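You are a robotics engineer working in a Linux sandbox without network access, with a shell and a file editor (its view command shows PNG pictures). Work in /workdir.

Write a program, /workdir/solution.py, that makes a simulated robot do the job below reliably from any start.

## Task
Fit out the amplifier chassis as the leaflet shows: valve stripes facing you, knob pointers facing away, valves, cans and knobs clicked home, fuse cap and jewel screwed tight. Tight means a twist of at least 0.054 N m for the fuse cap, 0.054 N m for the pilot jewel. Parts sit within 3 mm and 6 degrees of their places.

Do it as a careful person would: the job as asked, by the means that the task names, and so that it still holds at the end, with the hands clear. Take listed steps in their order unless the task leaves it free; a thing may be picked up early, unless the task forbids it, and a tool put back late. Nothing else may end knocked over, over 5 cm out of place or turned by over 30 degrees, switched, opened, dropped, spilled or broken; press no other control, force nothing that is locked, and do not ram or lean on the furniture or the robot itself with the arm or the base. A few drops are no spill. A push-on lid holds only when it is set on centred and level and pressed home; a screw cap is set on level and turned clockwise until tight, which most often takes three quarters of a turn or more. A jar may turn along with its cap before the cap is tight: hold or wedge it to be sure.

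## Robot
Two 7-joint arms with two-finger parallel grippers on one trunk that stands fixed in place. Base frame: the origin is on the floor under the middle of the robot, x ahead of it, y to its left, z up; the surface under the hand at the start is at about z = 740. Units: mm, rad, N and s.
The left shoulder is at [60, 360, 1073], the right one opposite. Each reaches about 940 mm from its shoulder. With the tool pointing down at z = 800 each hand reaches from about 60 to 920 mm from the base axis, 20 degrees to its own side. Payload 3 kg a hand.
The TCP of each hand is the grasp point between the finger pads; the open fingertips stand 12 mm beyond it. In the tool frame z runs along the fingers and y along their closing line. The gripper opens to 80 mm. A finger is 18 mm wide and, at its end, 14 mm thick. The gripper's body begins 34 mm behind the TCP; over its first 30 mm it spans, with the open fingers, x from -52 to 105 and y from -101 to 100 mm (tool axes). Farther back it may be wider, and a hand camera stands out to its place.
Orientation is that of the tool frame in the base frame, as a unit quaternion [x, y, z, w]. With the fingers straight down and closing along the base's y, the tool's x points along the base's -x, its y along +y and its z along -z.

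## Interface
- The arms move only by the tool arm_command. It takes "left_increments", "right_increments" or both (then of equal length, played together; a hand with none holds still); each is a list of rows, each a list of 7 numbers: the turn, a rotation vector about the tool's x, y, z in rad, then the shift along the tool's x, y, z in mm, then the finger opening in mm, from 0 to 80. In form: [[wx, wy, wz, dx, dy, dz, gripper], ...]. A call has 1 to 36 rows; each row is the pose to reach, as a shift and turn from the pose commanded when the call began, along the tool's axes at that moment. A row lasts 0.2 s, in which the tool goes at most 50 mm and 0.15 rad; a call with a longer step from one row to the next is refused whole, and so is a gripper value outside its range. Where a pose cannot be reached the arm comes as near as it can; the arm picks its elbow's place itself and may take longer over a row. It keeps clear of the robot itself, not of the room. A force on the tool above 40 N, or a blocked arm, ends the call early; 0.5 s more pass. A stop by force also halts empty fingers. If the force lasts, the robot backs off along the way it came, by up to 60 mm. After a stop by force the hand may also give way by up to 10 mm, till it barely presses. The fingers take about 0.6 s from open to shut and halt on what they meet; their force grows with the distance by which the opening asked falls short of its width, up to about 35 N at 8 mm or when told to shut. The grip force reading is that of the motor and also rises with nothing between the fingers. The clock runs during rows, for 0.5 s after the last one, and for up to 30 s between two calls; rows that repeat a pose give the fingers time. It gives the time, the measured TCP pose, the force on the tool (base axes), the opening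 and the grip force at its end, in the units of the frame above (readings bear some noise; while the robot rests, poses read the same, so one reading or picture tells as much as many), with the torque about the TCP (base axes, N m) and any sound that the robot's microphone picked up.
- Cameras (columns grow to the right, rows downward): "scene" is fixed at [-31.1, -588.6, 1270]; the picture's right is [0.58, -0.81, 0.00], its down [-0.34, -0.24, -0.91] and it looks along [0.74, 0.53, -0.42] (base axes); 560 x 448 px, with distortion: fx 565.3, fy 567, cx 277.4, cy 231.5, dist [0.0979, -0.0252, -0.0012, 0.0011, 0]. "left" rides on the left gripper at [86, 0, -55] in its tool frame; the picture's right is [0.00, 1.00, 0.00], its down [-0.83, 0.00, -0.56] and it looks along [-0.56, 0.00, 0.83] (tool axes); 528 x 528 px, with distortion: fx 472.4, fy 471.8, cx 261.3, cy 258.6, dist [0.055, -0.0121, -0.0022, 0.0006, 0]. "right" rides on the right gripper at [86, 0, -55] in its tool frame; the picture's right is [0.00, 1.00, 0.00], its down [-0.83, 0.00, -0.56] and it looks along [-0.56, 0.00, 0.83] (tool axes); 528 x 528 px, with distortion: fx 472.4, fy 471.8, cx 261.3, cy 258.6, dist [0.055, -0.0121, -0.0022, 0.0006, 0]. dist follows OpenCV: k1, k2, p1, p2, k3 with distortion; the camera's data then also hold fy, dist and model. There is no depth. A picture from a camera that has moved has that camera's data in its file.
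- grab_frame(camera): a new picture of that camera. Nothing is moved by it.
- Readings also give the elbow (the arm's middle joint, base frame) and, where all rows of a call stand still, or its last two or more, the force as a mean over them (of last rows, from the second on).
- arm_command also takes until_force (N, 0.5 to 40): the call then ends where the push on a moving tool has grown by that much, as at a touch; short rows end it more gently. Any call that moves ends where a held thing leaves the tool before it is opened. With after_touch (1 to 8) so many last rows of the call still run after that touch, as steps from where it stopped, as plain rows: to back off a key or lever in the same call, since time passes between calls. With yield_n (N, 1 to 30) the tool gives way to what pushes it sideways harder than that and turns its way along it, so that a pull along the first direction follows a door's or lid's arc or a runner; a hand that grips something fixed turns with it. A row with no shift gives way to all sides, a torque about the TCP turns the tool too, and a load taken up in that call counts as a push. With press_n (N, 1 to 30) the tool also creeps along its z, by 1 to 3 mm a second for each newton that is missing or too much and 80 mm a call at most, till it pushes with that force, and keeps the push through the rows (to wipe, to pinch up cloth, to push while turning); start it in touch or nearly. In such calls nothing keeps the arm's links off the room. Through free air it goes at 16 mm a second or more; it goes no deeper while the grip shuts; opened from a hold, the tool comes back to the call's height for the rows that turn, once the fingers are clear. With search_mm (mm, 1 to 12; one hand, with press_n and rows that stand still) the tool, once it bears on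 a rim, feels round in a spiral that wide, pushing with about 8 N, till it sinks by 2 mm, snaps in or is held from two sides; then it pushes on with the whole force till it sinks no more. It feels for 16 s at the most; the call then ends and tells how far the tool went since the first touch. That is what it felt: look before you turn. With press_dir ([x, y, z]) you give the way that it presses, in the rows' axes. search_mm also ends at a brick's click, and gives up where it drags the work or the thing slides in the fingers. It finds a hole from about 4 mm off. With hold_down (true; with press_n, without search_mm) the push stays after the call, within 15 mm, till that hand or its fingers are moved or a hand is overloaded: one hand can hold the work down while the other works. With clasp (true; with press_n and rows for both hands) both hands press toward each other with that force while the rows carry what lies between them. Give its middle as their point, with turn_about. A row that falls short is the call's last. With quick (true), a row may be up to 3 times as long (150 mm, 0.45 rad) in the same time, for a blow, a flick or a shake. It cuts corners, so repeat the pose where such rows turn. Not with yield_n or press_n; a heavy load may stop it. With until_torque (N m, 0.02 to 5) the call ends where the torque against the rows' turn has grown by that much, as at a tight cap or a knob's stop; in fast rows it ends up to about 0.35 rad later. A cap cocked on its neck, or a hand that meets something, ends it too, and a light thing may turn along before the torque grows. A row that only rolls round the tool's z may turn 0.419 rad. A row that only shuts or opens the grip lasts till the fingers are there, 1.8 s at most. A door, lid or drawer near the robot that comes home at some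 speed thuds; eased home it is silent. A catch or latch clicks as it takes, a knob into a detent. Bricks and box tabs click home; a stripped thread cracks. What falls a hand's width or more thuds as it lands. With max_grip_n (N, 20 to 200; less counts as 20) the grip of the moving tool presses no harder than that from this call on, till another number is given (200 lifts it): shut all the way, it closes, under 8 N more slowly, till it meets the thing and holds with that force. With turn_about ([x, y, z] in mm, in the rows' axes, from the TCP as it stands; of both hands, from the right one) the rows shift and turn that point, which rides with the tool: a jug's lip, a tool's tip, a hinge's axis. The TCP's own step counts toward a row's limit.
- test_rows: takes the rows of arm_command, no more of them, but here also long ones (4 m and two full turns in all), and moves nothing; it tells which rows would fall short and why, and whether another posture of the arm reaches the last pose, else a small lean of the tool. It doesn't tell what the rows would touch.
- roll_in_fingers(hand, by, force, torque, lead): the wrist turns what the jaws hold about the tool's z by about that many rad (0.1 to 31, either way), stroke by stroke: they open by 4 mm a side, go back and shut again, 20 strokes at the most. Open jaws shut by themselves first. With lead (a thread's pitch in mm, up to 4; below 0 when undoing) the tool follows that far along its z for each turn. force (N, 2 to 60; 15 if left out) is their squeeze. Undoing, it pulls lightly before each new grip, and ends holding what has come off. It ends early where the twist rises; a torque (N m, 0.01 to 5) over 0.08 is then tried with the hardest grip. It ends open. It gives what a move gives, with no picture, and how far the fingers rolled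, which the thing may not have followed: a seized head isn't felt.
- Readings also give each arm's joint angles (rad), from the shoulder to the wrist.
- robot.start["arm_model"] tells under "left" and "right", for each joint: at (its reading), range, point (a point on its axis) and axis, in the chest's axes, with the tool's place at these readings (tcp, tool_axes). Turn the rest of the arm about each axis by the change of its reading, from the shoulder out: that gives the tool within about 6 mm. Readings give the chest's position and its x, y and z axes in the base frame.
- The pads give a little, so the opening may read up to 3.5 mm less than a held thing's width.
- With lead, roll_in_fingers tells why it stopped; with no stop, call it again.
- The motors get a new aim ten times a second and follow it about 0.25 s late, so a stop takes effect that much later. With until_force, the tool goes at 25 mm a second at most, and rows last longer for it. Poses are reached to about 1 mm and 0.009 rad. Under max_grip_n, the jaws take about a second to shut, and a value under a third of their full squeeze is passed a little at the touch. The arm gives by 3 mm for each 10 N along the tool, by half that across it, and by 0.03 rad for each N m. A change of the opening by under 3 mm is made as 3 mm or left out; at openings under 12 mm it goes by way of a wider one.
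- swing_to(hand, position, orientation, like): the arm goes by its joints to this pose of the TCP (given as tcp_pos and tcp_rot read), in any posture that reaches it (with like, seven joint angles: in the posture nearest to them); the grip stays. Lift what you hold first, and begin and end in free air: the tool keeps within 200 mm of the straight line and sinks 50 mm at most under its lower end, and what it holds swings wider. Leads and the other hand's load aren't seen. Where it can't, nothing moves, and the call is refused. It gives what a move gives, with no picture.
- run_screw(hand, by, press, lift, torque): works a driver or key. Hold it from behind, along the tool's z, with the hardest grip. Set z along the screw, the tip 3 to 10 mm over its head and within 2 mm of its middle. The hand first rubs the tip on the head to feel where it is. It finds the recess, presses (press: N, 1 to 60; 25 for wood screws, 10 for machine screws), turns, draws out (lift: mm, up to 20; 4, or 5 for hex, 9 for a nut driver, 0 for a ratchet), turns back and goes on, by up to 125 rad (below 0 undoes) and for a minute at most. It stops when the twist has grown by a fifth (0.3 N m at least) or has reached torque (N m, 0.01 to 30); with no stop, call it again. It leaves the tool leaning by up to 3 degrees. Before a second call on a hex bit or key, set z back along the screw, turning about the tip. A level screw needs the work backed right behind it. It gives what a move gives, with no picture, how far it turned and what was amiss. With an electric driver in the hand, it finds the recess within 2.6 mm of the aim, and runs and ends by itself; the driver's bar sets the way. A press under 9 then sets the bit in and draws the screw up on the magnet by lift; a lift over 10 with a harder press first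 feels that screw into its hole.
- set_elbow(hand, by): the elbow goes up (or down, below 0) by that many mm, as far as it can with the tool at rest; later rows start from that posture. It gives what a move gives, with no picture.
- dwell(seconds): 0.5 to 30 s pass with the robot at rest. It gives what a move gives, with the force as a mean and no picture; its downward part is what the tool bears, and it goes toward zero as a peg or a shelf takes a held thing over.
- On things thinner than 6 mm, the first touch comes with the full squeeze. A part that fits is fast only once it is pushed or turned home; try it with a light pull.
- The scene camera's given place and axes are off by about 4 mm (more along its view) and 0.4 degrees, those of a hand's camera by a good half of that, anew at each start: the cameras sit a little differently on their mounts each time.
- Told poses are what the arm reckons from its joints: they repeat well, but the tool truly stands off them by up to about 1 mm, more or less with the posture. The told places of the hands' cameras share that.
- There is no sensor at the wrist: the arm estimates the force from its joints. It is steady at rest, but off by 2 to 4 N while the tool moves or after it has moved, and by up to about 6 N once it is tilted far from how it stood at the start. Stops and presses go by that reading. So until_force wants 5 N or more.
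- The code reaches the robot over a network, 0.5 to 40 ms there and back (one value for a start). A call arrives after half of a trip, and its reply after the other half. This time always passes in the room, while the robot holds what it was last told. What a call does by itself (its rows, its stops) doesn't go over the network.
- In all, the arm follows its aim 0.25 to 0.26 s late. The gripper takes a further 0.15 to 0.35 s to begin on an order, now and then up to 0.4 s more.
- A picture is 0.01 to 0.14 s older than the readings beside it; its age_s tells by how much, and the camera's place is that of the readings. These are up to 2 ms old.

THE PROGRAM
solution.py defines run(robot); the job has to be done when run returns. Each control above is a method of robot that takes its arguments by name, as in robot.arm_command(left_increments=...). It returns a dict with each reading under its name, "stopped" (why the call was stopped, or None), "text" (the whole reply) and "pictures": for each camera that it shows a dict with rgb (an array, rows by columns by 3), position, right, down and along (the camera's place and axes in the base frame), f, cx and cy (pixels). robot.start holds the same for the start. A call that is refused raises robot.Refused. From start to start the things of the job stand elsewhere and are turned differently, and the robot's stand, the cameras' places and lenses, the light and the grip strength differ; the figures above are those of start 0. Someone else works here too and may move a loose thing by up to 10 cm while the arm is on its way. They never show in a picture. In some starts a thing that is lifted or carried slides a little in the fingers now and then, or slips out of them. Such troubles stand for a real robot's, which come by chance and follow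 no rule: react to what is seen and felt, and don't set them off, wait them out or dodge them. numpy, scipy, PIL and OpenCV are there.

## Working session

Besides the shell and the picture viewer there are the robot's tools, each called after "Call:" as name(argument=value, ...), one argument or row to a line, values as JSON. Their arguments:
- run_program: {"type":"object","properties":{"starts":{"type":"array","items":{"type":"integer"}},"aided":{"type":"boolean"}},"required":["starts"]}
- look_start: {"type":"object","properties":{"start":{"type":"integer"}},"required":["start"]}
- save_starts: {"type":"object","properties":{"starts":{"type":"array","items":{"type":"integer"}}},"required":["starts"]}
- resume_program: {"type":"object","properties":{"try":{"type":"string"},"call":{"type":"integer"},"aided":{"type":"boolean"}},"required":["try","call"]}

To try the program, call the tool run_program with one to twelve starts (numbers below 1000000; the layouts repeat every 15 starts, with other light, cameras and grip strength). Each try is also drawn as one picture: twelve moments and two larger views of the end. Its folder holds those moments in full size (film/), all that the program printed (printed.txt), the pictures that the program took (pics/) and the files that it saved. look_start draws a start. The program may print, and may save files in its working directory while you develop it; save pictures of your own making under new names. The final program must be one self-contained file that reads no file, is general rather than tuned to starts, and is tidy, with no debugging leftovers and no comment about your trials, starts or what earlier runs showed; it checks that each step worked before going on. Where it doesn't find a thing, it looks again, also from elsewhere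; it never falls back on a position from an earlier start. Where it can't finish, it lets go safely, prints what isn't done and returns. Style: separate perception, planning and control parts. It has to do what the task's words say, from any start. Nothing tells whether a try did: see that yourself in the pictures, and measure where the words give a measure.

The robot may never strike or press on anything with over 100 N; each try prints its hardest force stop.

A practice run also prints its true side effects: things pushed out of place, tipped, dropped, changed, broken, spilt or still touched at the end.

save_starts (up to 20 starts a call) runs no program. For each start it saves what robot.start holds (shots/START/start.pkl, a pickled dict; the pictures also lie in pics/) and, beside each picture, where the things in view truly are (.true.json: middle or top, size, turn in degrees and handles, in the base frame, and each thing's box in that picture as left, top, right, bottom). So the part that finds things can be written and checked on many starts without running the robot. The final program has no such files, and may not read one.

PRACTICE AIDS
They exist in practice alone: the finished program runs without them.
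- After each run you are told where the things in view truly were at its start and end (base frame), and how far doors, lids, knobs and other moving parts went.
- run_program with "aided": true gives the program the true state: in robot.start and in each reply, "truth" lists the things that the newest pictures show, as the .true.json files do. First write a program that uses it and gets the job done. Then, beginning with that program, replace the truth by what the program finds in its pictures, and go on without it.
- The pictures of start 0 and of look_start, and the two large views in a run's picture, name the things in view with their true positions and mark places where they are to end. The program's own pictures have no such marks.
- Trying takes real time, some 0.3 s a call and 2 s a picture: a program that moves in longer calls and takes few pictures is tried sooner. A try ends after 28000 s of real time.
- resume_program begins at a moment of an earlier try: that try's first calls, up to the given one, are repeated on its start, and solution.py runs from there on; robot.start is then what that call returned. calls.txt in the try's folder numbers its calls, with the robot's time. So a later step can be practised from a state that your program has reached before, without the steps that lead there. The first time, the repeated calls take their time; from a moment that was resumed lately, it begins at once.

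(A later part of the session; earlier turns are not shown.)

```bash
cd /workdir/dev; cat src/55_bench.py src/70_task.py src/38_scene.py
```

```text
# =============================================================================
# Control: moving about the bench and looking at it
# =============================================================================

class Bench:
    """Both arms, and what they know of the things in front of them."""

    PARKS = {"left": shift(380, 560, 1170) @ turn(Y, 180), "right": shift(380, -500, 1170) @ turn(Y, 180)}
    UNEXPLORED = [Solid.box((200, -2000, 0), (2000, 2000, 900)), Solid.box((640, -2000, 0), (2000, 2000, 1030))]
    OVERVIEWS = [(610, 60), (520, -80), (520, 200), (700, 200), (700, -80)]
    SURVEY = {"right": [(-150, -90), (-110, -310), (0, -340), (110, -310)],
              "left": [(-150, 110), (-110, 350), (10, 380), (120, 320)]}

    def __init__(self, robot):
        self.arms = [Arm(robot, side) for side in ("right", "left")]
        self.scene = None

    def other(self, arm):
        return self.arms[arm is self.arms[0]]

    def obstacles(self, arm, *without):
        return (self.scene.obstacles(*without) if self.scene else self.UNEXPLORED) + arm_solids(self.other(arm))

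    def travel(self, arm, goals, costs=0.0, detour=True):
        """Takes a hand to the best of some poses to which there is a way, if need be by way of its parking place."""
        obstacles, goals = self.obstacles(arm), np.reshape(goals, (-1, 4, 4))
        for _ in range(3 if len(goals) else 0):
            arm.raise_elbow()
            joints, effort = postures(arm, goals, obstacles)
            order = np.argsort(effort + costs)[:min(np.isfinite(effort).sum(), 6)]
            way = next(filter(None, (plan_travel(arm, goals[i], joints[i], obstacles) for i in order)), None)
            if way:
                path, room = way
                room = ndimage.minimum_filter1d(room, 3)[1:]
                if arm.part:    # a load is set off gently
                    room = np.minimum(room, 9 + 0.12 * gap(path[0], path[1:])[0] + 0.3 * gap(path[0], path[1:])[1])
                if arm.follow(path, np.clip(1.3 * room, 7, 40), np.clip(0.4 * room, 3, 7)):
                    return arm.raise_elbow()
                print('travel short', arm.side, np.round(gap(path[-1], arm.pose)), np.round(arm.joints, 2).tolist())  #D
                if arm.reading["stopped"]:
                    raise Trouble(f"the {arm.side} arm was stopped on its way")
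            if len(order) and detour and not self.parked(arm):
                print('detour', arm.side)  #D
                self.park(arm)
            elif not way:
                break
        if len(goals) == 1:
            arm.failed.append(goals[0])
        raise Trouble(f"the {arm.side} arm has no way to go")

    def parked(self, arm):
        return gap(arm.pose, arm.base @ self.PARKS[arm.side])[0] < 70

    def park(self, arm):
        """Takes a hand out of the way.  One that keeps finding no path is raised and swung there by its joints."""
        if self.parked(arm):
            return
        yaws, rises = grid((0, -45, 45, -90, 90), (0, 60))
        places = shift(z=rises) @ arm.base @ self.PARKS[arm.side] @ turn(Z, yaws)
        arm.stalls += 1
        if arm.stalls % 3:
            self.travel(arm, places, abs(yaws) / 60 + rises / 60, detour=False)
        else:
            print('SWING', arm.side)  #D
            arm.feel(shift(z=150) @ arm.pose, 8)
            arm.swing_to(places[0])
        arm.stalls = 0

    def view(self, arm):
        hands = [solid.at(arm.pose) for solid in fingers(arm.opening)]
        other = self.other(arm)
        hands += hand_solids(other.pose, other.opening) + link_solids(other.chain, other.joints)
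        return View(arm.picture(), arm.pose, arm.mount, hands, CHASSIS if self.scene else (), arm.mat_tone)

    def look(self, arm, target, distance, tilt=0.0, azimuth=180.0, roll=None, without=()):
        """A view of a target from about the wished side, in a list that is empty if the arm cannot get there."""
        goals, costs = plan_looks(arm, np.array(target, float), distance, tilt, azimuth, roll, self.obstacles(arm, *without))
        try:
            self.travel(arm, goals, costs)
        except Trouble:
            return []
        return [self.view(arm)]

    def find_chassis(self):
        """Makes the chassis the origin of all poses."""
        for arm, around in itertools.product(self.arms, self.OVERVIEWS):
            self.park(self.other(arm))
            for view in self.look(arm, (*around, TABLE_HEIGHT - TABLE_LEVEL), 450, 20, roll=0):
                chassis = find_chassis(view, around)
                if chassis is not None:
                    for each in self.arms:
                        each.reckon_from(chassis)
                    self.scene = Scene()
                    return
        raise Trouble("the chassis is nowhere to be seen")

    def calibrate(self, arm):
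        """Measures where the arm's camera sits on its hand, and where the chassis stands for this arm."""
        own = 1 if arm.side == "left" else -1
        angles = [(34, 180, 0), (34, 230, 50), (34, 130, -50), (8, 180, 0), (25, 180 - own * 90, -own * 90),
                  (12, 180 - own * 20, 180), (48, 180 - own * 20, -own * 20)]
        views = []
        for distance in (270, 320):
            for angle in angles:
                views += self.look(arm, (30, 20, SOCKET_TOP + 1), distance, *angle)
            found = calibrate(views, np.eye(4))
            if found:
                arm.mount = found[0]
                return arm.reckon_from(found[1])
        raise Trouble(f"the {arm.side} camera could not be calibrated")

    def survey_views(self, arm, tilt=0.0):
        self.park(self.other(arm))
        views = [view for spot in self.SURVEY[arm.side] for view in self.look(arm, (*spot, MAT_LEVEL + 1), 370, tilt)]
        if views and arm.mat_tone is None:
            arm.mat_tone = measure_mat_tone(views)
        for view in views:
            view.mat_tone = arm.mat_tone
        return views

    def explore(self):
        """Finds the chassis, calibrates both arms on it, and finds the parts."""
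        self.find_chassis()
        views = []
        for arm in self.arms:
            self.park(self.other(arm))
            self.calibrate(arm)
            views += self.survey_views(arm)
        self.scene.update(views, survey=True)

    def survey(self, tilt):
        self.scene.update([view for arm in self.arms for view in self.survey_views(arm, tilt)], survey=True)

    def inspect(self, arm, part):
        """Looks closely at a part from two sides, and returns it as it is then found."""
        along = 90.0 if stands(part.pose) else heading(frame_along(Z, axis(part.pose), part.middle))
        side = along + (90 if part.kind.family in ("valve", "fuse") or stands(part.pose) else 0)
        distance = 140 + 0.4 * part.kind.length
        for arm, other in ((arm, self.other(arm)), (self.other(arm), arm)):
            self.park(other)
            views = [view for azimuth in (side, side + 180)
                     for view in self.look(arm, part.middle + 6 * Z, distance, 35, azimuth, without=[part])]
            if views:
                break
        else:
            raise Trouble(f"the {part.kind.name} cannot be looked at")
        distance, found = nearest(part, self.scene.update(views))
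        if not found:
            distance, found = nearest(part, self.look_around(arm, part))
        if distance > 25:
            raise Trouble(f"the {part.kind.name} is not where it was")
        if not found.read_mark(views) and part.kind in (KNOB, CAP) and is_reversed(part.kind, found.pose, views):
            found.pose = upended(part.kind, found.pose)
            found.read_mark(views)
        return found

    def look_around(self, arm, part):
        """The parts that are found round the place where one was."""
        views = [view for azimuth in (130, 230) for view in self.look(arm, part.middle + 6 * Z, 320, 15, azimuth)]
        return self.scene.update(views)


# =============================================================================
# The job
# =============================================================================

class Job:
    """Fits one part after the other, and gets over what goes wrong on the way."""

    MOST_STEPS = 60         # for one seat
    MOST_PASSES = 11        # from hand to hand, before a part is put down and picked up afresh

    def __init__(self, bench):
        self.bench, self.scene, self.hands = bench, bench.scene, Hands(bench)
        self.fitter = Fitter(self.hands)
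        self.surveys, self.unfound = 0, self.scene.missing()
        self.setbacks = 0       # steps that have failed in the present grip; when all means have failed, the count begins anew
        self.passes = 0         # changes of grip that have been tried since the last pick
        self.deadlocks = 0      # looks, for the present seat, that showed no way to pick or drag its part

    @property
    def holder(self):
        return next((arm for arm in self.bench.arms if arm.part), None)

    def plan_pick(self, part, routes):
        """The best pick; for a part that stays hemmed in, one in which the fingers have to feel their way past the clutter."""
        obstacles = self.scene.obstacles(part)
        pick = plan_pick(self.bench.arms, part, obstacles, routes.effort)
        if pick is None and self.deadlocks > 3:
            return plan_pick(self.bench.arms, part, [solid for solid in obstacles if isinstance(solid, Solid)], routes.effort)
        return pick

    def fetch(self, routes):
        """Picks up the handiest part for a seat, or drags one to where that can be done."""
        parts = [part for part in self.scene.loose if part.kind is routes.kind]
        if not parts or self.scene.missing() > self.unfound:
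            self.surveys += 1
            self.bench.survey(15 * (self.surveys % 3))
            self.unfound = self.scene.missing()
            return
        picks = [pick for pick in (self.plan_pick(part, routes) for part in parts) if pick]
        pick = min(picks, key=lambda pick: pick.cost, default=None)
        part = pick.part if pick else parts[0]
        arm = pick.arm if pick else min(self.bench.arms, key=lambda arm: length(arm.chain.points[0] - part.middle))
        part = self.bench.inspect(arm, part)
        TRUTH(self.bench, part)  #D
        pick = self.plan_pick(part, routes)
        print('PICK', pick and (pick.arm.side, GRIP(inverse(pick.grasp)), pick.opening, 'cost %.1f effort %.1f' % (pick.cost, pick.effort)))  #D
        if pick is None or pick.cost - 1.2 * pick.effort > 9:
            drag = plan_drag(self.bench.arms, part, self.scene.obstacles(part))
            print('DRAG', drag and (drag[0].side, origin(drag[1]), origin(drag[2])))  #D
            if drag:
                self.hands.drag(*drag)
                part.pose = shift(*0.7 * (origin(drag[2]) - origin(drag[1]))) @ part.pose
                return
        if pick is None:
            self.deadlocks += 1
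            raise Trouble(f"the {part.kind.name} cannot be got at")
        self.hands.pick_up(pick)

    def step(self, seat, routes):
        """Does what brings a part nearer to its seat; a grip that keeps failing is given up."""
        arm = self.holder
        if arm is None:
            self.passes = 0
            return self.fetch(routes)
        if self.setbacks < 2 and (arm.part.marked or seat.kind not in MARKED):
            seating = plan_seating(arm, seat, arm.part.grip, self.scene.around(seat))
            if seating:
                return self.fitter.install(arm, seat, *seating)
        self.passes += 1
        if self.setbacks < 4 and routes.by_hand and self.passes % self.MOST_PASSES:
            visits = routes.visits(self.bench.other(arm), inverse(arm.part.grip))[0]
            if len(visits):
                return self.hands.hand_over(arm, visits)
        self.hands.set_down(arm, routes.effort)

    def fit(self, seat):
        """Tells whether the seat got its part."""
        print('=====', seat)  #D
        self.deadlocks = 0
        for arm in self.bench.arms:
            arm.failed.clear()
        routes = Routes(self.bench.arms, seat, self.scene.around(seat))
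        for _ in range(self.MOST_STEPS):
            holder = self.holder
            try:
                self.step(seat, routes)
            except (Trouble, ValueError) as trouble:    # the latter when a picture gives nothing to reckon with
                print(f"{seat}: {trouble}")
                if not isinstance(trouble, Trouble): import traceback; print(traceback.format_exc())  #D
                self.setbacks = (self.setbacks + 1) % 6
            if self.holder is None or self.holder is not holder:
                self.setbacks = 0
            if seat in self.scene.fitted:
                return True
            if OVERTIME(): return False  #D
        return False

    def finish(self):
        """Puts down what is still held, and takes both hands away."""
        for arm in self.bench.arms:
            try:
                if arm.part:
                    self.hands.set_down(arm)
                self.bench.park(arm)
            except Trouble as trouble:
                print(trouble)


def run(robot):
    bench = Bench(robot)
    try:
        bench.explore()
    except Trouble as trouble:
        print(f"Nothing was fitted: {trouble}.")
        return
    job = Job(bench)
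    SHOW(bench)  #D
    for seat in SEATS:
        if SKIP(seat): continue  #D
        if not job.fit(seat):
            GIVE_UP(job, seat)  #D
            break
    job.finish()
    missing = [str(seat) for seat in SEATS if seat not in bench.scene.fitted]
    print("Not done: " + ", ".join(missing) if missing else "All parts are fitted.")


# =============================================================================
# Perception: what is known of the bench
# =============================================================================

@dataclass(eq=False)
class Part:
    """A part at a pose or, while it is held, at a grip (its pose in the tool frame)."""
    kind: Kind
    pose: np.ndarray
    grip: np.ndarray = None
    marked: bool = False        # whether its mark has been seen; if not, +x is where it most likely is
    unseen: np.ndarray = field(default_factory=lambda: np.ones(len(AZIMUTHS), bool))

    def solids(self, pose=None):
        return [solid.at(self.pose if pose is None else pose) for solid in self.kind.body]

    @property
    def middle(self):
        return apply(self.pose, self.kind.middle)

    def roll(self, degrees):
        self.pose = self.pose @ turn(Z, degrees)
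        self.grip = None if self.grip is None else self.grip @ turn(Z, degrees)
        self.unseen = np.roll(self.unseen, -int(round(degrees)))

    def read_mark(self, views):
        """Turns the part's frame to its mark if the views show it, and tells whether they do."""
        if self.kind not in MARKED:
            return False
        found = [(find_pointer if self.kind is KNOB else find_stripe)(self.pose, view) for view in views]
        azimuth = max(found, key=lambda f: f[1])[0]
        examined = np.any([f[2] for f in found], 0)
        if azimuth is not None:
            self.marked, self.unseen = True, abs(wrap(AZIMUTHS - azimuth)) < 20
            self.roll(azimuth)
            return True
        self.unseen &= ~examined
        if not self.unseen.any():
            self.marked, self.unseen = False, ~examined
        if not self.marked and self.unseen.any() and not self.unseen.all():
            depth = ndimage.distance_transform_edt(np.tile(self.unseen, 3))[len(AZIMUTHS):-len(AZIMUTHS)]
            self.roll(AZIMUTHS[depth.argmax()])
        return False


def nearest(part, others):
    """How far off the nearest like part among some others is, and that one."""
    alike = [(length(other.middle - part.middle), other) for other in others if other.kind is part.kind]
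    return min(alike, key=lambda pair: pair[0], default=(np.inf, None))


class Scene:
    """The loose parts, the fitted ones and the clutter."""

    STRAYING = 130.0    # one part too many is a known one that has been moved, if it is this near to it; else it is imagined
    BEYOND = [Solid.box((362, -1500, -110), (600, 1500, 400))] + [
        Solid.box((TABLE_EDGE, side * 600, -110), (600, side * 1500, 20)) for side in (-1, 1)]

    def __init__(self):
        self.loose, self.fitted, self.clutter = [], {}, Clutter()

    def installed(self):
        return [solid for part in self.fitted.values() for solid in part.solids()]

    def obstacles(self, *without):
        loose = [solid for part in self.loose if part not in without for solid in part.solids()]
        return FIXTURES + self.BEYOND + self.clutter.footprints + self.installed() + loose

    def around(self, seat):
        """The obstacles to a hand at a seat: all but what the part goes on to."""
        return [solid for solid in self.obstacles() if length(solid.bounds.mean(0)[:2] - origin(seat.pose)[:2]) > 1]

    def outstanding(self, kind):
        return sum(seat.kind is kind and seat not in self.fitted for seat in SEATS)

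    def missing(self):
        """How many parts are neither fitted nor known to lie somewhere."""
        return len(SEATS) - len(self.fitted) - len(self.loose)

    def update(self, views, survey=False):
        """Takes in what the views show: finds anew the parts that they cover and keeps the rest."""
        def covered(part):
            spine = apply(part.pose, np.linspace(0.1, 0.9, 5)[:, None] * Z * part.kind.length) + Z * part.kind.width / 3
            return survey or any(view.shows(spine).mean() > 0.9 for view in views)

        if not views:
            return []
        expected = [part for part in self.loose if covered(part)]
        kept = [part for part in self.loose if part not in expected]
        colours = [Colours(view) for view in views]
        for colour in colours:
            colour.explain([solid for part in kept for solid in part.solids()] + self.installed())
        counts = {kind: self.outstanding(kind) for kind in KINDS}
        sightings = find_parts(colours, counts, expected, survey)
        fresh = [Part(sighting.kind, sighting.pose) for sighting in sightings]
        fresh = [part for part in fresh if covered(part) and all(overlap(part, other) < 11 for other in kept)]
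        for part in sorted(fresh, key=lambda part: -nearest(part, expected)[0]):
            if sum(other.kind is part.kind for other in fresh + kept) > counts[part.kind]:
                distance, former = nearest(part, kept)
                if distance < self.STRAYING:
                    kept.remove(former)
                else:
                    fresh.remove(part)
        self.loose = kept + fresh
        self.clutter.update(colours, self.loose)
        return fresh
```

```bash
cd /workdir/dev; cat src/34_find.py src/20_model.py
```

```text
# =============================================================================
# Perception: finding loose parts
# =============================================================================

# Middles and spreads of tones, measured from the tone of the mat.
COLOURS = {
    "mat": ((-0.1, 0.0, 0.0), (0.6, 0.045, 0.05)),
    "wood": ((0.25, 0.38, 0.19), (0.45, 0.05, 0.06)),
    "floor": ((-0.7, 0.39, 0.05), (0.6, 0.055, 0.1)),
    "grey": ((0.1, 0.215, -0.09), (0.9, 0.05, 0.09)),
    "orange": ((0.2, 0.53, 0.68), (0.4, 0.07, 0.17)),
    "red": ((-0.2, 1.3, 0.03), (0.5, 0.3, 0.17)),
    "ruby": ((-1.0, 1.75, 0.22), (0.55, 0.36, 0.2)),
}


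def measure_mat_tone(views):
    """The tone that one camera gives to the mat."""
    points = np.stack(grid(np.arange(-165, 150, 6), np.arange(-375, 376, 6), [MAT_LEVEL]), -1)
    tones = np.concatenate([lookup(view.tones, view.project(points[view.shows(points, CHASSIS)])) for view in views])
    green = tones[tones[:, 1] < np.percentile(tones[:, 1], 20) + 0.08]
    return np.median(green, 0)


class Colours:
    """How strongly each pixel of a view speaks for (1) or against (-1) each colour of a part."""

    def __init__(self, view):
        self.view = view
        tones = view.tones - view.mat_tone.astype(np.float32)
        on_mat = length(tones[..., 1:]) < 0.05
        if on_mat.mean() > 0.03:
            tones[..., 0] -= np.clip(np.percentile(tones[on_mat, 0], 60), -0.4, 0.4)
        likely = {name: np.exp(-0.5 * np.sum(((tones - np.float32(middle)) / np.float32(spread)) ** 2, 2))
                  for name, (middle, spread) in COLOURS.items()}
        likely["red"] += likely["ruby"]
        self.mat, self.wood = likely["mat"], likely["wood"] + likely["floor"]
        self.open = np.pad(~view.covered_by(view.hands, 4)[2:-2, 2:-2], 2).astype(np.float32)
        plain = view.covered_by([LEAFLET, *STANDS, *view.fixed], 2)
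        self.known = plain | (self.open == 0)
        found = {name: likely[name] / (likely[name] + self.mat + self.wood + 0.02) for name in ("grey", "orange", "red")}
        found["dark"] = found["grey"] * np.clip((0.3 - tones[..., 0]) / 0.3, 0, 1)
        found["bright"] = found["grey"] * np.clip((tones[..., 0] - 0.0) / 0.35, 0, 1)
        pixel_area = (length(view.eye - MAT_LEVEL * Z - view.eye * [1, 1, 0]) / axis(view.pose)[2] / view.focal[0]) ** 2
        for name in ("orange", "red"):
            labels = ndimage.label(blur(found[name], 2.0) > 0.4)[0]
            found[name][(np.bincount(labels.ravel())[labels] * pixel_area > 1800) & (labels > 0)] = 0
        self.evidence = {}
        for name, share in found.items():
            evidence = blur(2 * share - 1, 1.2)
            self.evidence[name] = self.open * np.where(plain & (name not in ("orange", "red")), np.minimum(evidence, 0), evidence)
        disc = cv2.getStructuringElement(cv2.MORPH_ELLIPSE, (int(np.clip(13 / np.sqrt(pixel_area), 5, 61)) | 1,) * 2)
        broad = cv2.dilate(cv2.morphologyEx(np.uint8(self.evidence["grey"] > 0), cv2.MORPH_OPEN, disc), np.ones((7, 7))) > 0
        self.evidence["slim"] = np.where(broad, np.minimum(self.evidence["grey"], 0), self.evidence["grey"])

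    def explain(self, solids):
        """Pixels of a part that has been recognised speak for no other."""
        covered = self.view.covered_by(solids, 1)
        self.known |= self.view.covered_by(solids, 4)
        for evidence in self.evidence.values():
            evidence[covered] = np.minimum(evidence[covered], -0.2)


def silhouette(kind, poses, eye):
    """Patches of points on and just round a part, for a stack of poses: (colour, points, weights)."""
    along, sight = axis(poses), unit(eye - apply(poses, kind.middle))
    side = unit(np.cross(along, sight) + 1e-6)
    front = np.cross(side, along)
    cosine, sine = np.sum(along * sight, 1)[:, None], np.sum(front * sight, 1)[:, None]
    facing, margin = np.where(cosine > 0, 1.0, -1.0), 2.5
    sky = 0.5 * np.arctan2(side[:, 2:], front[:, 2:] + 0.1)    # shiny flanks that face down mirror the ground

    def points(heights, across, forward):
        heights, across, forward = np.broadcast_arrays(heights, across, forward + 0 * sine)
        return (origin(poses)[:, None] + heights[..., None] * along[:, None] + across[..., None] * side[:, None]
                + forward[..., None] * front[:, None])

    patches, arc = [], np.radians([-42, -14, 14, 42])
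    for radius, low, high, colour, outer, weight in kind.paint:
        stations = np.linspace(low + 2, high - 2, int((high - low) / 14) + 2)
        area = 50 * outer * (0.3 + 0.7 * sine)
        heights, angles = grid(stations, arc)
        patches.append((colour, points(heights, radius * np.sin(angles + sky), radius * np.cos(angles + sky)), weight * area))
        heights, signs = grid(stations, [-1, 1])
        patches.append((colour, points(heights, signs * (outer + margin), 0.0), -0.45 * area))
    for sign, band in ((1, max(kind.paint, key=lambda b: b[2])), (-1, min(kind.paint, key=lambda b: b[1]))):
        radius, low, high, colour, outer, weight = band
        end, disc = (high if sign > 0 else low), circle(0.7 * radius, np.arange(30, 360, 60))
        area = (60 if sign > 0 and kind is not CAN else 20) * outer * np.maximum(sign * cosine, 0)
        patches.append((colour, points(end, disc[:, 0], disc[:, 1]), weight * area))
        beyond, reach = (kind.length if sign > 0 else 0) + sign * margin * sine, outer + margin * abs(cosine)
        rim = points(beyond, reach * np.sin(1.3 * arc), -sign * facing * reach * np.cos(1.3 * arc))
        patches.append((colour, rim, -14 * outer + 0 * sine))
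    return patches


def colour_score(kind, poses, colours):
    """How well the colours of the views agree with each pose (-1 to 1), and how many views show it."""
    total, seen = np.zeros(len(poses)), np.zeros(len(poses))
    for colour in colours:
        view = colour.view
        near = np.all(abs(view.project(apply(poses, kind.middle)) - view.centre) < view.centre + 20, 1)
        if not near.any():
            continue
        agree = shown = whole = 0
        for name, points, weight in silhouette(kind, poses[near], view.eye):
            pixels, weight = view.project(points), weight[:, 0]
            agree = agree + weight * lookup(colour.evidence[name], pixels).mean(1)
            shown = shown + abs(weight) * lookup(colour.open, pixels).mean(1)
            whole = whole + abs(weight)
        clear = ~np.any([solid.blocks(view.eye, apply(poses[near], kind.middle) + 8 * Z) for solid in CHASSIS], 0)
        total[near] += clear * agree / whole
        seen[near] += clear * shown / whole
    return total / (seen + 0.25), seen


def support_gaps(kind, poses):
    """How far each half of a part floats above (or sinks into) what it could lie on."""
    gaps = np.min([solid.distance(kind.lowest_line(poses)) for solid in SUPPORTS], 0)
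    upper = kind.profile[:, 1] > kind.length / 2
    return np.stack([gaps[..., ~upper].min(-1), gaps[..., upper].min(-1)], -1)


def set_on_ground(kind, poses):
    points = kind.lowest_line(poses)
    return shift(z=(ground_level(points) - points[..., 2]).max(-1)) @ poses


def colour_peaks(kind, colours, most):
    """Places where the views show a patch of the colour of a part's first band, if it lies and if it stands."""
    radius, low, high, name = kind.paint[0][:4]
    found = []
    for colour in colours:
        under = shift(*(colour.view.eye + axis(colour.view.pose) * (MAT_LEVEL - colour.view.eye[2]) / axis(colour.view.pose)[2]))
        patch, _, points = colour.view.plan_view(colour.evidence[name], shift(z=radius) @ under, 260, 2.0)
        size = min(radius, high - low) / 2.0
        inner = blur(patch, 0.5 * size)
        merit = inner - 0.5 * blur(patch, 1.5 * size)
        crest = sum(merit == cv2.dilate(merit, np.ones(window)) for window in ((1, 5), (5, 1)))
        peaks = (crest >= (1 if high - low > 30 or name == "dark" else 2)) & (inner > 0.0)
        peaks &= (points[..., 0] > TABLE_EDGE - 50) & (points[..., 0] < 300) & (abs(points[..., 1]) < 600)
        rays = points[peaks] - colour.view.eye
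        levels = ground_level(points[peaks])[:, None] + [radius, (low + high) / 2]
        found += list(zip(merit[peaks], colour.view.eye + rays[:, None] * ((levels - colour.view.eye[2]) / rays[:, 2:])[..., None]))
    left, places = np.reshape([place for _, place in sorted(found, key=lambda peak: -peak[0])], (-1, 2, 3)), []
    while len(left) and len(places) < most:
        places.append(left[0])
        left = left[length(left[:, 0] - left[0, 0]) > min(9, 1.5 * radius)]
    return np.reshape(places, (-1, 2, 3))


def first_guesses(kind, colours):
    """Poses of a part lying, leaning or standing at the peaks of its colour."""
    places = colour_peaks(kind, colours, 120 if kind in (POWER, CAN) else 40)
    tilts = {"small": (90, 42, 138), "fuse": (90,)}.get(kind.family, (90, 77, 103))
    headings, tilts = grid(np.arange(0, 360, 30 if kind.family == "small" else 15), tilts)
    if kind.family != "valve":
        headings, tilts = np.r_[headings, 0], np.r_[tilts, 0]
    turned = turn(Z, headings) @ turn(Y, tilts) @ shift(z=-np.mean(kind.paint[0][1:3]))
    return set_on_ground(kind, (frame(np.eye(3), places[:, (tilts == 0).astype(int)]) @ turned).reshape(-1, 4, 4))


def holder_poses(kind):
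    holders = {"valve": RINGS, "fuse": [FUSE_STAND]}.get(kind.family, [])
    return np.reshape([shift(x, y, MAT_LEVEL + (kind is not FUSE)) for x, y in holders], (-1, 4, 4))


def distinct(kind, poses, scores, most, apart):
    """Indices of the best poses whose ends lie some way apart."""
    ends, chosen = apply(poses, np.array([0 * Z, kind.length * Z])), []
    for i in np.argsort(-scores):
        if not chosen or length(ends[chosen] - ends[i]).max(1).min() > apart:
            chosen.append(i)
            if len(chosen) == most:
                break
    return chosen


def stands(poses):
    """Whether a part stands on one of its ends."""
    return abs(axis(poses)[..., 2]) > 0.995


def on_its_head(poses):
    return axis(poses)[..., 2] < -0.995


def unsteadiness(kind, poses):
    """0 for a part that rests by itself, 1 if something unknown would have to prop it, more off the table."""
    on_dome = (kind is JEWEL) & (abs(axis(poses)[..., 2] + 0.73) < 0.12)
    propped = np.tanh(np.maximum(support_gaps(kind, poses).max(-1) - 1, 0) / 3) * ~stands(poses) * ~on_dome
    return propped + np.clip((TABLE_EDGE - kind.length / 5 - apply(poses, kind.middle)[..., 0]) / 3, 0, 9)


def climb(kind, poses, colours):
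    """Moves each pose, on the ground, to where the colours agree best with it."""
    along, across, swing, tip = grid(*[(0, -1, 1)] * 4)
    lever = np.degrees(2 / max(kind.length, 1.5 * kind.width))
    for size in (5, 3.5, 2.5, 1.5, 1):
        centred = frame_along(Z, axis(poses), apply(poses, kind.middle))[:, None]
        may_lean = ~stands(poses)[:, None] & (kind is not FUSE)
        moves = shift(size * along, size * across) @ turn(Z, size * lever * swing) @ turn(Y, size * lever * tip * may_lean)
        moved = set_on_ground(kind, centred @ moves @ inverse(centred) @ poses[:, None])
        scores = colour_score(kind, moved.reshape(-1, 4, 4), colours)[0].reshape(len(poses), -1)
        scores -= 0.12 * unsteadiness(kind, moved)
        poses = moved[np.arange(len(poses)), scores.argmax(1)]
    return poses, scores.max(1)


def resting(kind, pose):
    """A prior: the part stays near a pose, and most likely touches what it lies on."""
    if stands(pose):
        return near_to(pose, kind, np.array([6.0, 6.0, 0.1]), 1.5 if kind.family == "valve" else 0.1)
    loose = near_to(pose, kind, np.array([6.0, 6.0, 4.0]), 12.0)
    firmness = 40 if kind is FUSE else 5
    return lambda poses: np.c_[loose(poses), firmness * np.tanh(support_gaps(kind, poses) / 2.5)]


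def upended(kind, pose):
    return pose @ shift(z=kind.length) @ FLIP


@dataclass(eq=False)
class Sighting:
    kind: Kind
    pose: np.ndarray
    colour: float
    edges: float
    seen: float

    @property
    def score(self):
        usual = stands(self.pose) == (self.kind is not CAN) and not on_its_head(self.pose)
        return 0.5 * self.colour + self.edges + 0.05 * usual - 0.06 * unsteadiness(self.kind, self.pose) - 0.15 * self.astray

    @property
    def astray(self):
        """For the fuse, which is easily imagined in any slim thing: how far it is from its stand (0 to 1)."""
        return min(length(origin(self.pose)[:2] - FUSE_STAND) / 250, 1) if self.kind is FUSE else 0


def best_views(views, point, most):
    views = [view for view in views if view.shows(point[None])[0]]
    return sorted(views, key=lambda view: length(view.eye - point))[:most]


def settle(kind, pose, colours):
    """Fits a part's edges, starting from a pose, and rates the result."""
    views = best_views([colour.view for colour in colours], apply(pose, kind.middle) + 8 * Z, 3)
    shifts = np.linspace(-1, 1, 15) * np.clip(kind.length / 9, 4, 8)
    swings = [0] if stands(pose) else np.linspace(-1, 1, 9) * np.clip(600 / kind.length, 7, 20)
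    about = frame_along(Z, axis(pose), apply(pose, kind.middle))
    pose = search_edges(kind, pose, views, about, (shifts, shifts, [0], [0], [0], swings))
    pose, edges = fit_edges(kind, pose, views, resting(kind, pose))
    colour, seen = colour_score(kind, pose[None], colours)
    return Sighting(kind, pose, colour[0], edges, seen[0])


def sight_kind(kind, colours, expected, count):
    """Candidates for the parts of one kind, starting also from the poses where some are expected."""
    poses = first_guesses(kind, colours)
    if len(poses):
        scores = colour_score(kind, poses, colours)[0] - 0.08 * unsteadiness(kind, poses)
        poses = poses[distinct(kind, poses, scores, 6 * count + 8, 12)]
        poses, scores = climb(kind, poses, colours)
        poses = [poses[i] for i in distinct(kind, poses, scores, 3 * count + 3, 8) if scores[i] > 0.12]
    poses = [*poses, *expected]
    if kind.family == "small":
        poses = [*poses, *[set_on_ground(kind, shift(*apply(pose, kind.middle))) for pose in poses if not stands(pose)]]
    poses = [*poses, *[upended(kind, pose) for pose in poses if kind in (POWER, CAN) or kind in (KNOB, CAP) and stands(pose)]]
    held = holder_poses(kind)
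    held = held[colour_score(kind, held, colours)[0] > -0.1] if len(held) else held
    return [settle(kind, pose, colours) for pose in [*poses, *held]]


def overlap(a, b):
    """How deep two parts would reach into each other."""
    spine = apply(a.pose, np.linspace(0.15, 0.85, 7)[:, None] * Z * a.kind.length)
    return a.kind.width / 2 - min(solid.at(b.pose).distance(spine).min() for solid in b.kind.body)


def find_parts(colours, counts, expected, thorough):
    """The best sightings that do not share their room, no more of each kind than there are.

    Large and plain ones are taken first.  A faint one counts where a part was expected, or in a thorough search."""
    def credible(sighting, floor):
        distances = [length(part.middle - apply(sighting.pose, part.kind.middle)) for part in expected if part.kind is sighting.kind]
        lacking = len(distances) > sum(c.kind is sighting.kind for c in chosen)
        awaited = min(distances, default=np.inf) < (45 if lacking and sighting.score > 0.52 else 15)
        return sighting.score > floor and (awaited or sighting.score > (0.66 if not thorough else 0.55 * (sighting.astray > 0.02)))

    chosen = []
    for kinds, floor in (([RECTIFIER, PREAMP, POWER, CAN], 0.52), ([JEWEL, KNOB, CAP], 0.52), (KINDS, 0.33)):
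        wanted = counts if thorough or floor > 0.5 else {kind: sum(part.kind is kind for part in expected) for kind in kinds}
        missing = {kind: wanted[kind] - sum(c.kind is kind for c in chosen) for kind in kinds}
        sightings = [sighting for kind, count in missing.items() if count > 0
                     for sighting in sight_kind(kind, colours, [p.pose for p in expected if p.kind is kind], count)]
        ALL.extend(sightings)  #D
        for sighting in sorted(sightings, key=lambda s: -s.score):
            if (credible(sighting, floor) and missing[sighting.kind] > 0
                    and all(max(overlap(sighting, c), overlap(c, sighting)) < 11 for c in chosen)):
                chosen.append(sighting)
                missing[sighting.kind] -= 1
                for colour in colours:
                    colour.explain([solid.at(sighting.pose) for solid in sighting.kind.body])
    return chosen
ALL=[]  #D


# =============================================================================
# The hand, the chassis and the parts
# =============================================================================

PAD_MIDDLE = 3.0        # along the tool's z, from the TCP
WIDE_OPEN = 80.0
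FLIP = turn(X, 180)
CAMERA = frame_along((-0.562, 0, 0.827), Y, (86, 0, -55))
HAND_BODY = [
    Solid.box((-20, -102, -105), (20, 102, -34)),
    Solid.box((-52, -16, -76), (-30, 16, -40)),
    Solid(shift(93, 0, -63) @ turn(Y, -34), (13, 13, 13)),
    Solid(shift(53, 0, -79) @ turn(Y, -23), (32, 5, 5)),
    Solid.box((-24, -96, -150), (24, 96, -105)),
    Solid.rod(47, -260, -112),
]
HAND_POINTS = np.concatenate([bunched(solid.surface(12)) for solid in HAND_BODY])


def fingers(opening):
    """The solids of both fingers, in the tool frame."""
    half = opening / 2
    steps = ((9, 0, 15, -7, 12), (10, 8, 21, -17, -7), (10, 8, 23, -22, -17), (11, 6, 25.5, -34, -22))
    return [Solid.box((-x, side * (half + inner), top), (x, side * (half + outer), tip))
            for side in (-1, 1) for x, inner, outer, top, tip in steps]


# The chassis frame has its origin in the middle of the deck; x points away from the user, y to the left.
MAT_LEVEL, TABLE_LEVEL = -53.0, -65.0
TABLE_HEIGHT = 740.0
SOCKET_TOP, DECK_PRINT = 14.0, -1.2
POWER_SOCKETS = [(62, 84), (62, 28), (62, -28), (62, -84)]
PREAMP_SOCKETS = [(-10, 140), (-10, 60)]
RECTIFIER_SOCKET = (-10, -56)
SOCKETS = POWER_SOCKETS + PREAMP_SOCKETS + [RECTIFIER_SOCKET]
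SHAFTS = [(-72, 155), (-72, 97), (-72, 39), (-72, -19)]
FUSE_HOLDER, LAMP = (-10, -150), (-72, -150)
RINGS = [(114, 255), (42, 255), (-30, 255), (-102, 255), (42, 327), (-30, 327), (-102, 327)]
FUSE_STAND = (31, -245)
TABLE_EDGE = -203.0
TABLE = Solid.box((TABLE_EDGE, -1500, -110), (600, 1500, TABLE_LEVEL))
MAT = Solid.box((-172, -380, TABLE_LEVEL), (358, 380, MAT_LEVEL))
CHASSIS = [Solid.box((-102, -195, MAT_LEVEL), (98, 195, DECK_PRINT))] + [
    Solid.box((x0, side * y0, 0), (x1, side * y1, top))
    for side in (-1, 1) for x0, x1, y0, y1, top in ((46, 77, 123, 187, 65), (31, 91, 130, 180, 55))]
LEAFLET = Solid(shift(156, 0, MAT_LEVEL) @ turn(Y, 27) @ shift(40, 0, 150), (40, 209, 152))
STANDS = [Solid.rod(17.5, MAT_LEVEL, -37, *ring) for ring in RINGS] + [Solid.rod(8, MAT_LEVEL, -41, *FUSE_STAND)]
FITTINGS = ([Solid.rod(17, 0, SOCKET_TOP, *socket) for socket in SOCKETS]
            + [Solid.rod(3, 0, 14, *shaft) for shaft in SHAFTS]
            + [Solid.rod(10, 0, 18, *FUSE_HOLDER), Solid.rod(10, 0, 16, *LAMP)])
FIXTURES = [TABLE, MAT, LEAFLET, *CHASSIS, *STANDS, *FITTINGS]
SUPPORTS = [TABLE, MAT, CHASSIS[0]]


def ground_level(points):
    """The height of the table, the mat or the deck under some points."""
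    levels = [np.where(np.all(abs(points - origin(s.pose))[..., :2] < s.half[:2], -1), origin(s.pose)[2] + s.half[2], TABLE_LEVEL)
              for s in SUPPORTS]
    return np.max(levels, 0)


@dataclass(eq=False)
class Kind:
    """The shape of a part: turned round its z axis, with its bottom at the origin and its mark on +x."""
    name: str
    length: float
    width: float
    body: list          # solids that it takes up
    opaque: list        # solids that hide its own edges
    sides: list         # (radius, height, radius, height, weight) of the lines of its outline
    rims: list          # (radius, height, weight, style) of its circular edges
    paint: list         # (radius, lowest, highest, colour, radius of the outline, weight) of its coloured bands
    crown: float        # the height at which it is held from above
    waists: tuple       # the heights at which it may be held from the side
    family: str = "small"

    def __post_init__(self):
        self.points = bunched(np.concatenate([solid.surface(6) for solid in self.body]))
        self.middle = Z * self.length / 2
        self.profile = np.array([(s.half[0], origin(s.pose)[2] + height) for s in self.body
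                                 for height in np.linspace(-s.half[2], s.half[2], int(s.half[2] / 2.5) + 2)])

    def lowest_line(self, poses):
        """Points along the underside of the part."""
        down = unit(axis(poses) * axis(poses)[..., 2:] - Z)
        return (origin(poses)[..., None, :] + self.profile[:, 1:] * axis(poses)[..., None, :]
                + self.profile[:, :1] * down[..., None, :])


STEP, BRIGHT_LINE, DARK_LINE = 0, 1, -1
BASE_RADIUS, BASE_BOTTOM, BASE_TOP = 15.82, 14.9, 33.6


def valve(name, size, glass, colour):
    shoulder, mica = size - 11.1, glass - 1.8
    return Kind(
        name, size, 2 * max(glass, BASE_RADIUS),
        body=[Solid.rod(10, 0, BASE_BOTTOM), Solid.rod(BASE_RADIUS, BASE_BOTTOM, BASE_TOP),
              Solid.rod(glass, BASE_TOP, size - 6), Solid.rod(glass - 5, size - 6, size)],
        opaque=[Solid.rod(BASE_RADIUS - 0.4, BASE_BOTTOM + 0.3, BASE_TOP - 0.3), Solid.rod(7, 45, size - 17),
                Solid.rod(mica - 1, 45.5, 46.5), Solid.rod(mica - 1, size - 18, size - 17), Solid.rod(8, 3, BASE_BOTTOM),
                Solid.rod(glass - 2, shoulder + 0.5, size - 5), Solid.rod(glass - 0.4, shoulder + 0.2, shoulder + 1)],
        sides=[(BASE_RADIUS, BASE_BOTTOM, BASE_RADIUS, BASE_TOP, 2.0), (glass, 40, glass, shoulder, 0.4),
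               (glass - 0.2, shoulder, glass - 3.4, size - 4.5, 0.4), (glass - 3.4, size - 4.5, 6, size - 1, 0.4)],
        rims=[(BASE_RADIUS, BASE_BOTTOM, 1.5, STEP), (BASE_RADIUS, BASE_TOP, 0.8, STEP), (glass, shoulder, 0.8, STEP),
              (mica, 46.5, 0.8, BRIGHT_LINE), (mica, size - 17.3, 0.8, BRIGHT_LINE)],
        paint=[(BASE_RADIUS, BASE_BOTTOM, BASE_TOP, colour, BASE_RADIUS, 2.0), (glass - 3, 46, size - 3, "grey", glass, 1.0),
               (6, 2, 11, "grey", 10, 0.0)],
        crown=size - (19 if size > 80 else 15), waists=(24, 18, 31, *np.arange(38.0, size - 10, 7)), family="valve")


def drum(name, size, radius, colour, crown, waists, chamfer=0.0, rims=(), family="small"):
    top = size - chamfer
    return Kind(name, size, 2 * radius, body=[Solid.rod(radius, 0, size)],
                opaque=[Solid.rod(radius - 0.3, 0.2, top - 0.2), Solid.rod(radius - chamfer - 0.3, 0.2, size - 0.2)],
                sides=[(radius, 0, radius, top, 1.0)],
                rims=[(radius, 0, 1.0, STEP), (radius - 0.7 * chamfer, size, 1.0, STEP), *rims],
                paint=[(radius, 0, size, colour, radius, 1.0)], crown=crown, waists=waists, family=family)


POWER = valve("power valve", 106.0, 16.4, "dark")
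RECTIFIER = valve("rectifier valve", 90.0, 16.4, "orange")
PREAMP = valve("preamp valve", 78.0, 14.35, "red")
CAN = drum("screening can", 84.6, 20.55, "grey", 68.0, (14, 7, 24, 34, 42.5, 51, 61, 71, 78), 0.3,
           [(20.55, 82.3, 0.8, DARK_LINE), (18.45, 0, 1.0, STEP), (6.8, 84.6, 1.5, STEP)], family="can")
KNOB = drum("pointer knob", 18.0, 11.15, "bright", 13.0, (9, 12, 6), 1.0, [(11.15, 14.0, 0.6, DARK_LINE), (3.3, 0, 2.0, STEP)])
CAP = drum("fuse cap", 25.0, 10.15, "dark", 23.0, (12.5, 17), 0.8, [(10.15, 21.0, 0.6, DARK_LINE), (7.1, 0, 2.0, STEP)])
FUSE = drum("mains fuse", 32.0, 3.0, "slim", 30.0, (6, 26), 0.0, [(3.0, 6.0, 2.0, STEP), (3.0, 26.0, 2.0, STEP)], family="fuse")
JEWEL = Kind("pilot jewel", 20.0, 19.7, body=[Solid.rod(9.9, 0, 12), Solid.rod(7.7, 12, 16.3), Solid.rod(4, 16.3, 20)],
             opaque=[Solid.rod(9.5, 0.2, 11.6), Solid.rod(7, 11, 16), Solid.rod(3.6, 16, 19.8)],
             sides=[(9.85, 0, 9.85, 12, 1.0), (8.9, 12, 7.5, 16.3, 1.0), (7.5, 16.3, 3.8, 20, 1.0)],
             rims=[(9.85, 0, 0.7, STEP), (6.8, 0, 1.0, STEP), (8.9, 12, 1.0, STEP), (3.8, 20, 0.5, STEP)],
             paint=[(8, 12, 19, "red", 8.5, 1.0), (9.8, 0, 12, "grey", 9.8, 0.3)], crown=12.0, waists=(7, 10))
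KINDS = [POWER, RECTIFIER, PREAMP, CAN, FUSE, JEWEL, CAP, KNOB]


MARKED = (POWER, RECTIFIER, PREAMP, KNOB)


CLICKED, DROPPED, SCREWED = "clicked", "dropped", "screwed"


@dataclass(eq=False)
class Seat:
    """Where a part is to end, and how it gets home."""
    kind: Kind
    pose: np.ndarray
    fastening: str
    entry: float        # how far above its end the part first meets the chassis
    catch: float        # how far above its end it comes to rest, at most, once it has found its way in
    play: float         # how far off centre it still finds its way in

    def __str__(self):
        return f"{self.kind.name} at ({origin(self.pose)[0]:.0f}, {origin(self.pose)[1]:.0f})"


FACING_USER = turn(Z, 180)
THREAD_PITCH, THREAD_TURN = 1.5, 720
VALVES = [(POWER, POWER_SOCKETS), (RECTIFIER, [RECTIFIER_SOCKET]), (PREAMP, PREAMP_SOCKETS)]
SEATS = ([Seat(kind, shift(x, y) @ FACING_USER, CLICKED, 14, 12.3, 1.3) for kind, sockets in VALVES for x, y in sockets]
         + [Seat(CAN, shift(x, y), CLICKED, 78, 12, 1.3) for x, y in PREAMP_SOCKETS]
         + [Seat(FUSE, shift(*FUSE_HOLDER, -1), DROPPED, 19, 10, 0.7), Seat(JEWEL, shift(*LAMP, 3), SCREWED, 13, 6, 1.2),
            Seat(CAP, shift(*FUSE_HOLDER, 10.5), SCREWED, 21, 6, 1.2)]
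         + [Seat(KNOB, shift(x, y, 1), CLICKED, 13, 10, 1.2) for x, y in SHAFTS])
```

```bash
cd /workdir/dev; cat t_click3.py; ls /workdir; ls /workdir/tries 2>/dev/null | tail -40
```

```text
from rv import *
import sys
np.set_printoptions(precision=1,suppress=True,linewidth=200)
for run,lo,hi in (('020_start146',344,374),('019_start134',411,440),('020_start142',384,393)):
    S=run_shots(run); s=S[lo]; R=[r for r in records('/workdir/runs/'+run)[1:] if 'refused' not in r[2]]; print(run)
    for k in range(lo,hi):
        name,kw,r=R[k-1]; sd=s.side
        if sd+'_tcp_pos' not in r: continue
        T=s.base@frame(Rotation.from_quat(r[sd+'_tcp_rot']).as_matrix(),r[sd+'_tcp_pos']); P=T@s.held[0][2]
        print(k,name[:4],{a:b for a,b in kw.items() if a in('press_n','until_force')},'tip',origin(P),'tilt',np.degrees(axis(P)[:2]),'yaw %.1f'%wrap(heading(P)-180),'F',np.array(r[sd+'_force']),'op',r[sd+'_opening'],r[sd+'_finger_force'],(r['stopped'] or '')[:30])
dev
pics
runs
shots
solution.py
start0
tmp
```

```bash
cd /workdir/dev; cat src/36_marks.py; cat t_click.py
```

```text
# =============================================================================
# Perception: stripes, pointers and what else lies on the table
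# =============================================================================

AZIMUTHS = np.arange(360.0)
STRIPE_RADIUS = 16.2


def bump_middle(profile, peak, half_width):
    """The middle of the bump that a profile over AZIMUTHS has round an index."""
    near = np.arange(-half_width, half_width + 1)
    bump = profile[(peak + near) % len(profile)]
    bump = np.maximum(bump - (bump.max() + max(bump[0], bump[-1])) / 2, 0) + 1e-9
    return peak + (near @ bump) / bump.sum()


def find_stripe(pose, view):
    """The azimuth of a valve's stripe (or None), how squarely it is seen, and which azimuths were examined.

    The stripe is told from a glint by its two sharp edges."""
    heights = np.linspace(BASE_BOTTOM + 3.5, BASE_TOP - 3.5, 9)
    points = apply(pose, (circle(STRIPE_RADIUS, AZIMUTHS) + heights[:, None, None] * Z).reshape(-1, 3)).reshape(9, -1, 3)
    sight = unit(apply(inverse(pose), view.eye) - circle(STRIPE_RADIUS, AZIMUTHS) - Z * heights[4])
    across = np.hypot(sight[:, 0], sight[:, 1])
    facing = np.sum(sight * circle(1, AZIMUTHS), 1) / across * (across > 0.25)
    shown = view.shows(points) & (facing > 0.15)
    examined = ndimage.minimum_filter1d((shown.sum(0) >= 4).astype(int), 25, mode="wrap") * (facing > 0.4) > 0
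    white = np.log(lookup(view.rgb[..., 2], view.project(points)) + 12)
    shown = ndimage.minimum_filter1d(shown.astype(int), 5, axis=1, mode="wrap")
    rise = np.sum((np.roll(white, -2, 1) - np.roll(white, 2, 1)) * shown, 0) / np.maximum(shown.sum(0), 1)
    sharp = rise - (np.roll(rise, 4) + np.roll(rise, -4)) / 2
    opens, shuts = (ndimage.maximum_filter1d(np.minimum(sign * rise, sign * sharp), 3, mode="wrap") for sign in (1, -1))
    merit = np.minimum(np.roll(opens, 6), np.roll(shuts, -6)) * examined
    peak = int(round(bump_middle(merit, merit.argmax(), 5))) % len(AZIMUTHS)
    LOG.append((merit.max(), peak, facing[peak]))  #D
    if merit.max() < 0.24:
        return None, 0.0, examined
    return wrap((bump_middle(rise, peak - 6, 5) + bump_middle(-rise, peak + 6, 5)) / 2), facing[peak], examined


def bar_direction(top, view, azimuth):
    """The direction in which a dark bar runs from near the middle of a face, given roughly."""
    along, across, aside = np.linspace(2.5, 9.5, 15), np.linspace(-2.4, 2.4, 33), 0.0
    for _ in range(3):
        points = apply(top @ turn(Z, azimuth), np.stack(grid(along, across + aside, [0]), -1)).reshape(15, 33, 3)
        grey, shown = lookup(view.rgb, view.project(points)).mean(2), view.shows(points).all(1)
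        if shown.sum() < 10:
            break
        dark = np.clip(1 - grey / np.linspace(grey[:, 0], grey[:, -1], 33, axis=1).clip(1), 0, 1)
        dark = np.clip(dark / (dark.max(1, keepdims=True) + 1e-6), 0.2, 0.8) - 0.2 + 1e-6
        slope, offset = np.polyfit(along[shown], (dark @ across / dark.sum(1))[shown], 1)
        azimuth, aside = azimuth + np.degrees(np.arctan(slope)), aside + offset
    return azimuth


def find_pointer(pose, view):
    """The azimuth of a knob's pointer (or None), how squarely it is seen, and which azimuths were examined."""
    radii = np.linspace(3.5, 9.0, 8)
    points = apply(pose, (circle(1, AZIMUTHS) * radii[:, None, None] + Z * KNOB.length).reshape(-1, 3)).reshape(8, -1, 3)
    facing = axis(pose) @ unit(view.eye - points[0, 0])
    shown = view.shows(points) & (facing > 0.3)
    examined = shown.sum(0) >= 4
    if not examined.any():
        return None, 0.0, examined
    grey = lookup(view.grey, view.project(points))
    dark = np.sum((np.median(grey[shown]) - grey) * shown, 0) / np.maximum(shown.sum(0), 1) * examined
    merit = dark - np.maximum(np.roll(dark, 20), np.roll(dark, -20))
    LOG.append((merit.max(), merit.argmax(), facing))  #D
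    if merit.max() < 0.2:
        return None, 0.0, examined
    return wrap(bar_direction(pose @ shift(z=KNOB.length), view, bump_middle(dark, merit.argmax(), 20))), facing, examined
LOG=[]  #D


def is_reversed(kind, pose, views):
    """Whether the end that is taken for the top of a knob or a cap looks more hollow than the other."""
    rings = np.concatenate([circle(radius, AZIMUTHS[::15]) for radius in ((1.6, 7.0) if kind is KNOB else (3.0, 8.3))])
    hollowness = [[], []]
    for end, view in itertools.product((0, 1), views):
        points = apply(pose, rings + end * kind.length * Z)
        if (2 * end - 1) * axis(pose) @ unit(view.eye - points[0]) > 0.28 and view.shows(points).all():
            bore, face = lookup(view.grey, view.project(points)).reshape(2, -1)
            hollowness[end].append(np.percentile(face, 40) - np.percentile(bore, 70))
    bottom, top = (max(seen, default=0.15) for seen in hollowness)
    return top > bottom + 0.1


def holder_is_empty(view):
    """Whether the black bore of the fuse holder is to be seen, which a fuse in it would hide."""
    mouth, collar = (lookup(view.grey, view.project(apply(shift(*FUSE_HOLDER, height), circle(radius, AZIMUTHS[::20]))))
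                     for radius, height in ((1.0, 19), (8.0, 11)))
    return mouth.min() < np.median(collar) - 0.9


PLAN_STEP, PLAN_CORNER, PLAN_SHAPE = 2.0, np.array([TABLE_EDGE, -640.0]), (270, 640)


class Footprint:
    """An obstacle given by its outline on the plan of the table, and one height for all of it."""

    def __init__(self, mask, top):
        self.field = (depth_inside(~mask) - depth_inside(mask)).astype(np.float32)
        outline = PLAN_CORNER + PLAN_STEP * np.argwhere(mask)
        self.top, self.bounds = top, np.array([[*outline.min(0) - 3, TABLE_LEVEL], [*outline.max(0) + 3, top]])

    def distance(self, points):
        beside = lookup(self.field, ((points[..., :2] - PLAN_CORNER) / PLAN_STEP)[..., ::-1]) - PLAN_STEP / 2
        above = points[..., 2] - self.top
        return np.hypot(np.maximum(beside, 0), np.maximum(above, 0)) + np.minimum(np.maximum(beside, above), 0)


def depth_inside(mask):
    return PLAN_STEP * cv2.distanceTransform(mask.astype(np.uint8), cv2.DIST_L2, cv2.DIST_MASK_PRECISE)


class Clutter:
    """Whatever hides the table or the mat and is not a known part; the wider a thing, the taller it is taken to be."""

    HEIGHTS = ((2.5, 9), (5.5, 15), (12, 19), (24, 55))     # half a width, and the height that goes with it

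    def __init__(self):
        cells = np.stack(grid(*map(np.arange, PLAN_SHAPE), [0]), -1).reshape(*PLAN_SHAPE, 3) * PLAN_STEP + [*PLAN_CORNER, 0]
        self.levels = ground_level(cells)
        self.points = cells + (self.levels[..., None] + 7) * Z
        self.by_mat = MAT.distance(self.points) < 20
        self.in_light = (CHASSIS[0].distance(self.points) > 24) & (self.points[..., 0] > TABLE_EDGE + 20)
        self.taken, self.footprints = np.zeros(PLAN_SHAPE, bool), []

    def update(self, colours, parts):
        """Renews the places that the views show: each is taken unless one of the steepest views sees the ground there."""
        steep, bare = [], []
        for colour in colours:
            pixels = colour.view.project(self.points)
            steep.append(lookup((~colour.known).astype(np.float32), pixels) * unit(colour.view.eye - self.points)[..., 2])
            wood, mat = (lookup(blur(like / (like + 0.03), 1.0), pixels) for like in (colour.wood, colour.mat))
            bare.append(wood + mat * self.by_mat > 0.5)
        steepest = np.max(steep, 0)
        taken = ~np.any(np.array(bare) & (steep > steepest - 0.15), 0) & self.in_light
        self.taken = np.where(steepest > 0.7, taken, self.taken)
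        for part in parts:
            self.taken[self.taken] = np.min([solid.distance(self.points[self.taken] + 4 * Z) for solid in part.solids()], 0) > 0
        labels = ndimage.label(ndimage.binary_fill_holes(ndimage.binary_closing(self.taken)))[0]
        depth = depth_inside((labels > 0) & (np.bincount(labels.ravel())[labels] > 40))
        cores = [((depth > radius) & (self.levels == level), radius, level + height)
                 for level in (TABLE_LEVEL, MAT_LEVEL) for radius, height in self.HEIGHTS]
        self.footprints = [Footprint(depth_inside(~core) <= radius, top) for core, radius, top in cores if core.any()]
import glob,re
for d in sorted(glob.glob('/workdir/runs/017_*')+glob.glob('/workdir/runs/019_*')+glob.glob('/workdir/runs/020_*')):
    L=open(d+'/log.txt').read().splitlines(); seat=''; out=[]
    for i,l in enumerate(L):
        if '=====' in l:
            if out and ('p2.5' in ' '.join(out) or ('preamp' in seat and ALLP)): print(d[-3:],seat,' '.join(out))
            seat=l.split('===== ')[1].replace(' valve at','').replace('screening ',''); out=[]; ALLP=True
        if ' grip ' in l: g=l
        if 'touch at' in l:
            m=re.search(r'^\[(\d+).*grip (\w).*agree (\S+) moved.*\] (\S+) deg (.*)',g); out.append('\n      %s %s a%s %sd %s t%s'%(*m.groups(),re.search(r'touch at (\S+)',l).group(1)))
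        if 'pressing' in l: out.append(re.search(r'\[([^\[]*)\] \[',l.split('pressing')[1]).group(1).replace('  ',' ').strip().join('()') if 0 else '('+','.join('%.0f'%float(x) for x in re.search(r'\[([^\]]*)\]',l.split('pressing')[1]).group(1).split())+')')
        if 'pressed' in l: m=re.search(r'pressed (\S+) to (\S+) (\[.*?\])',l); out.append('p%s:%s%s'%(m.group(1),m.group(2),'!' if 'snap' in m.group(3) else ''))
```

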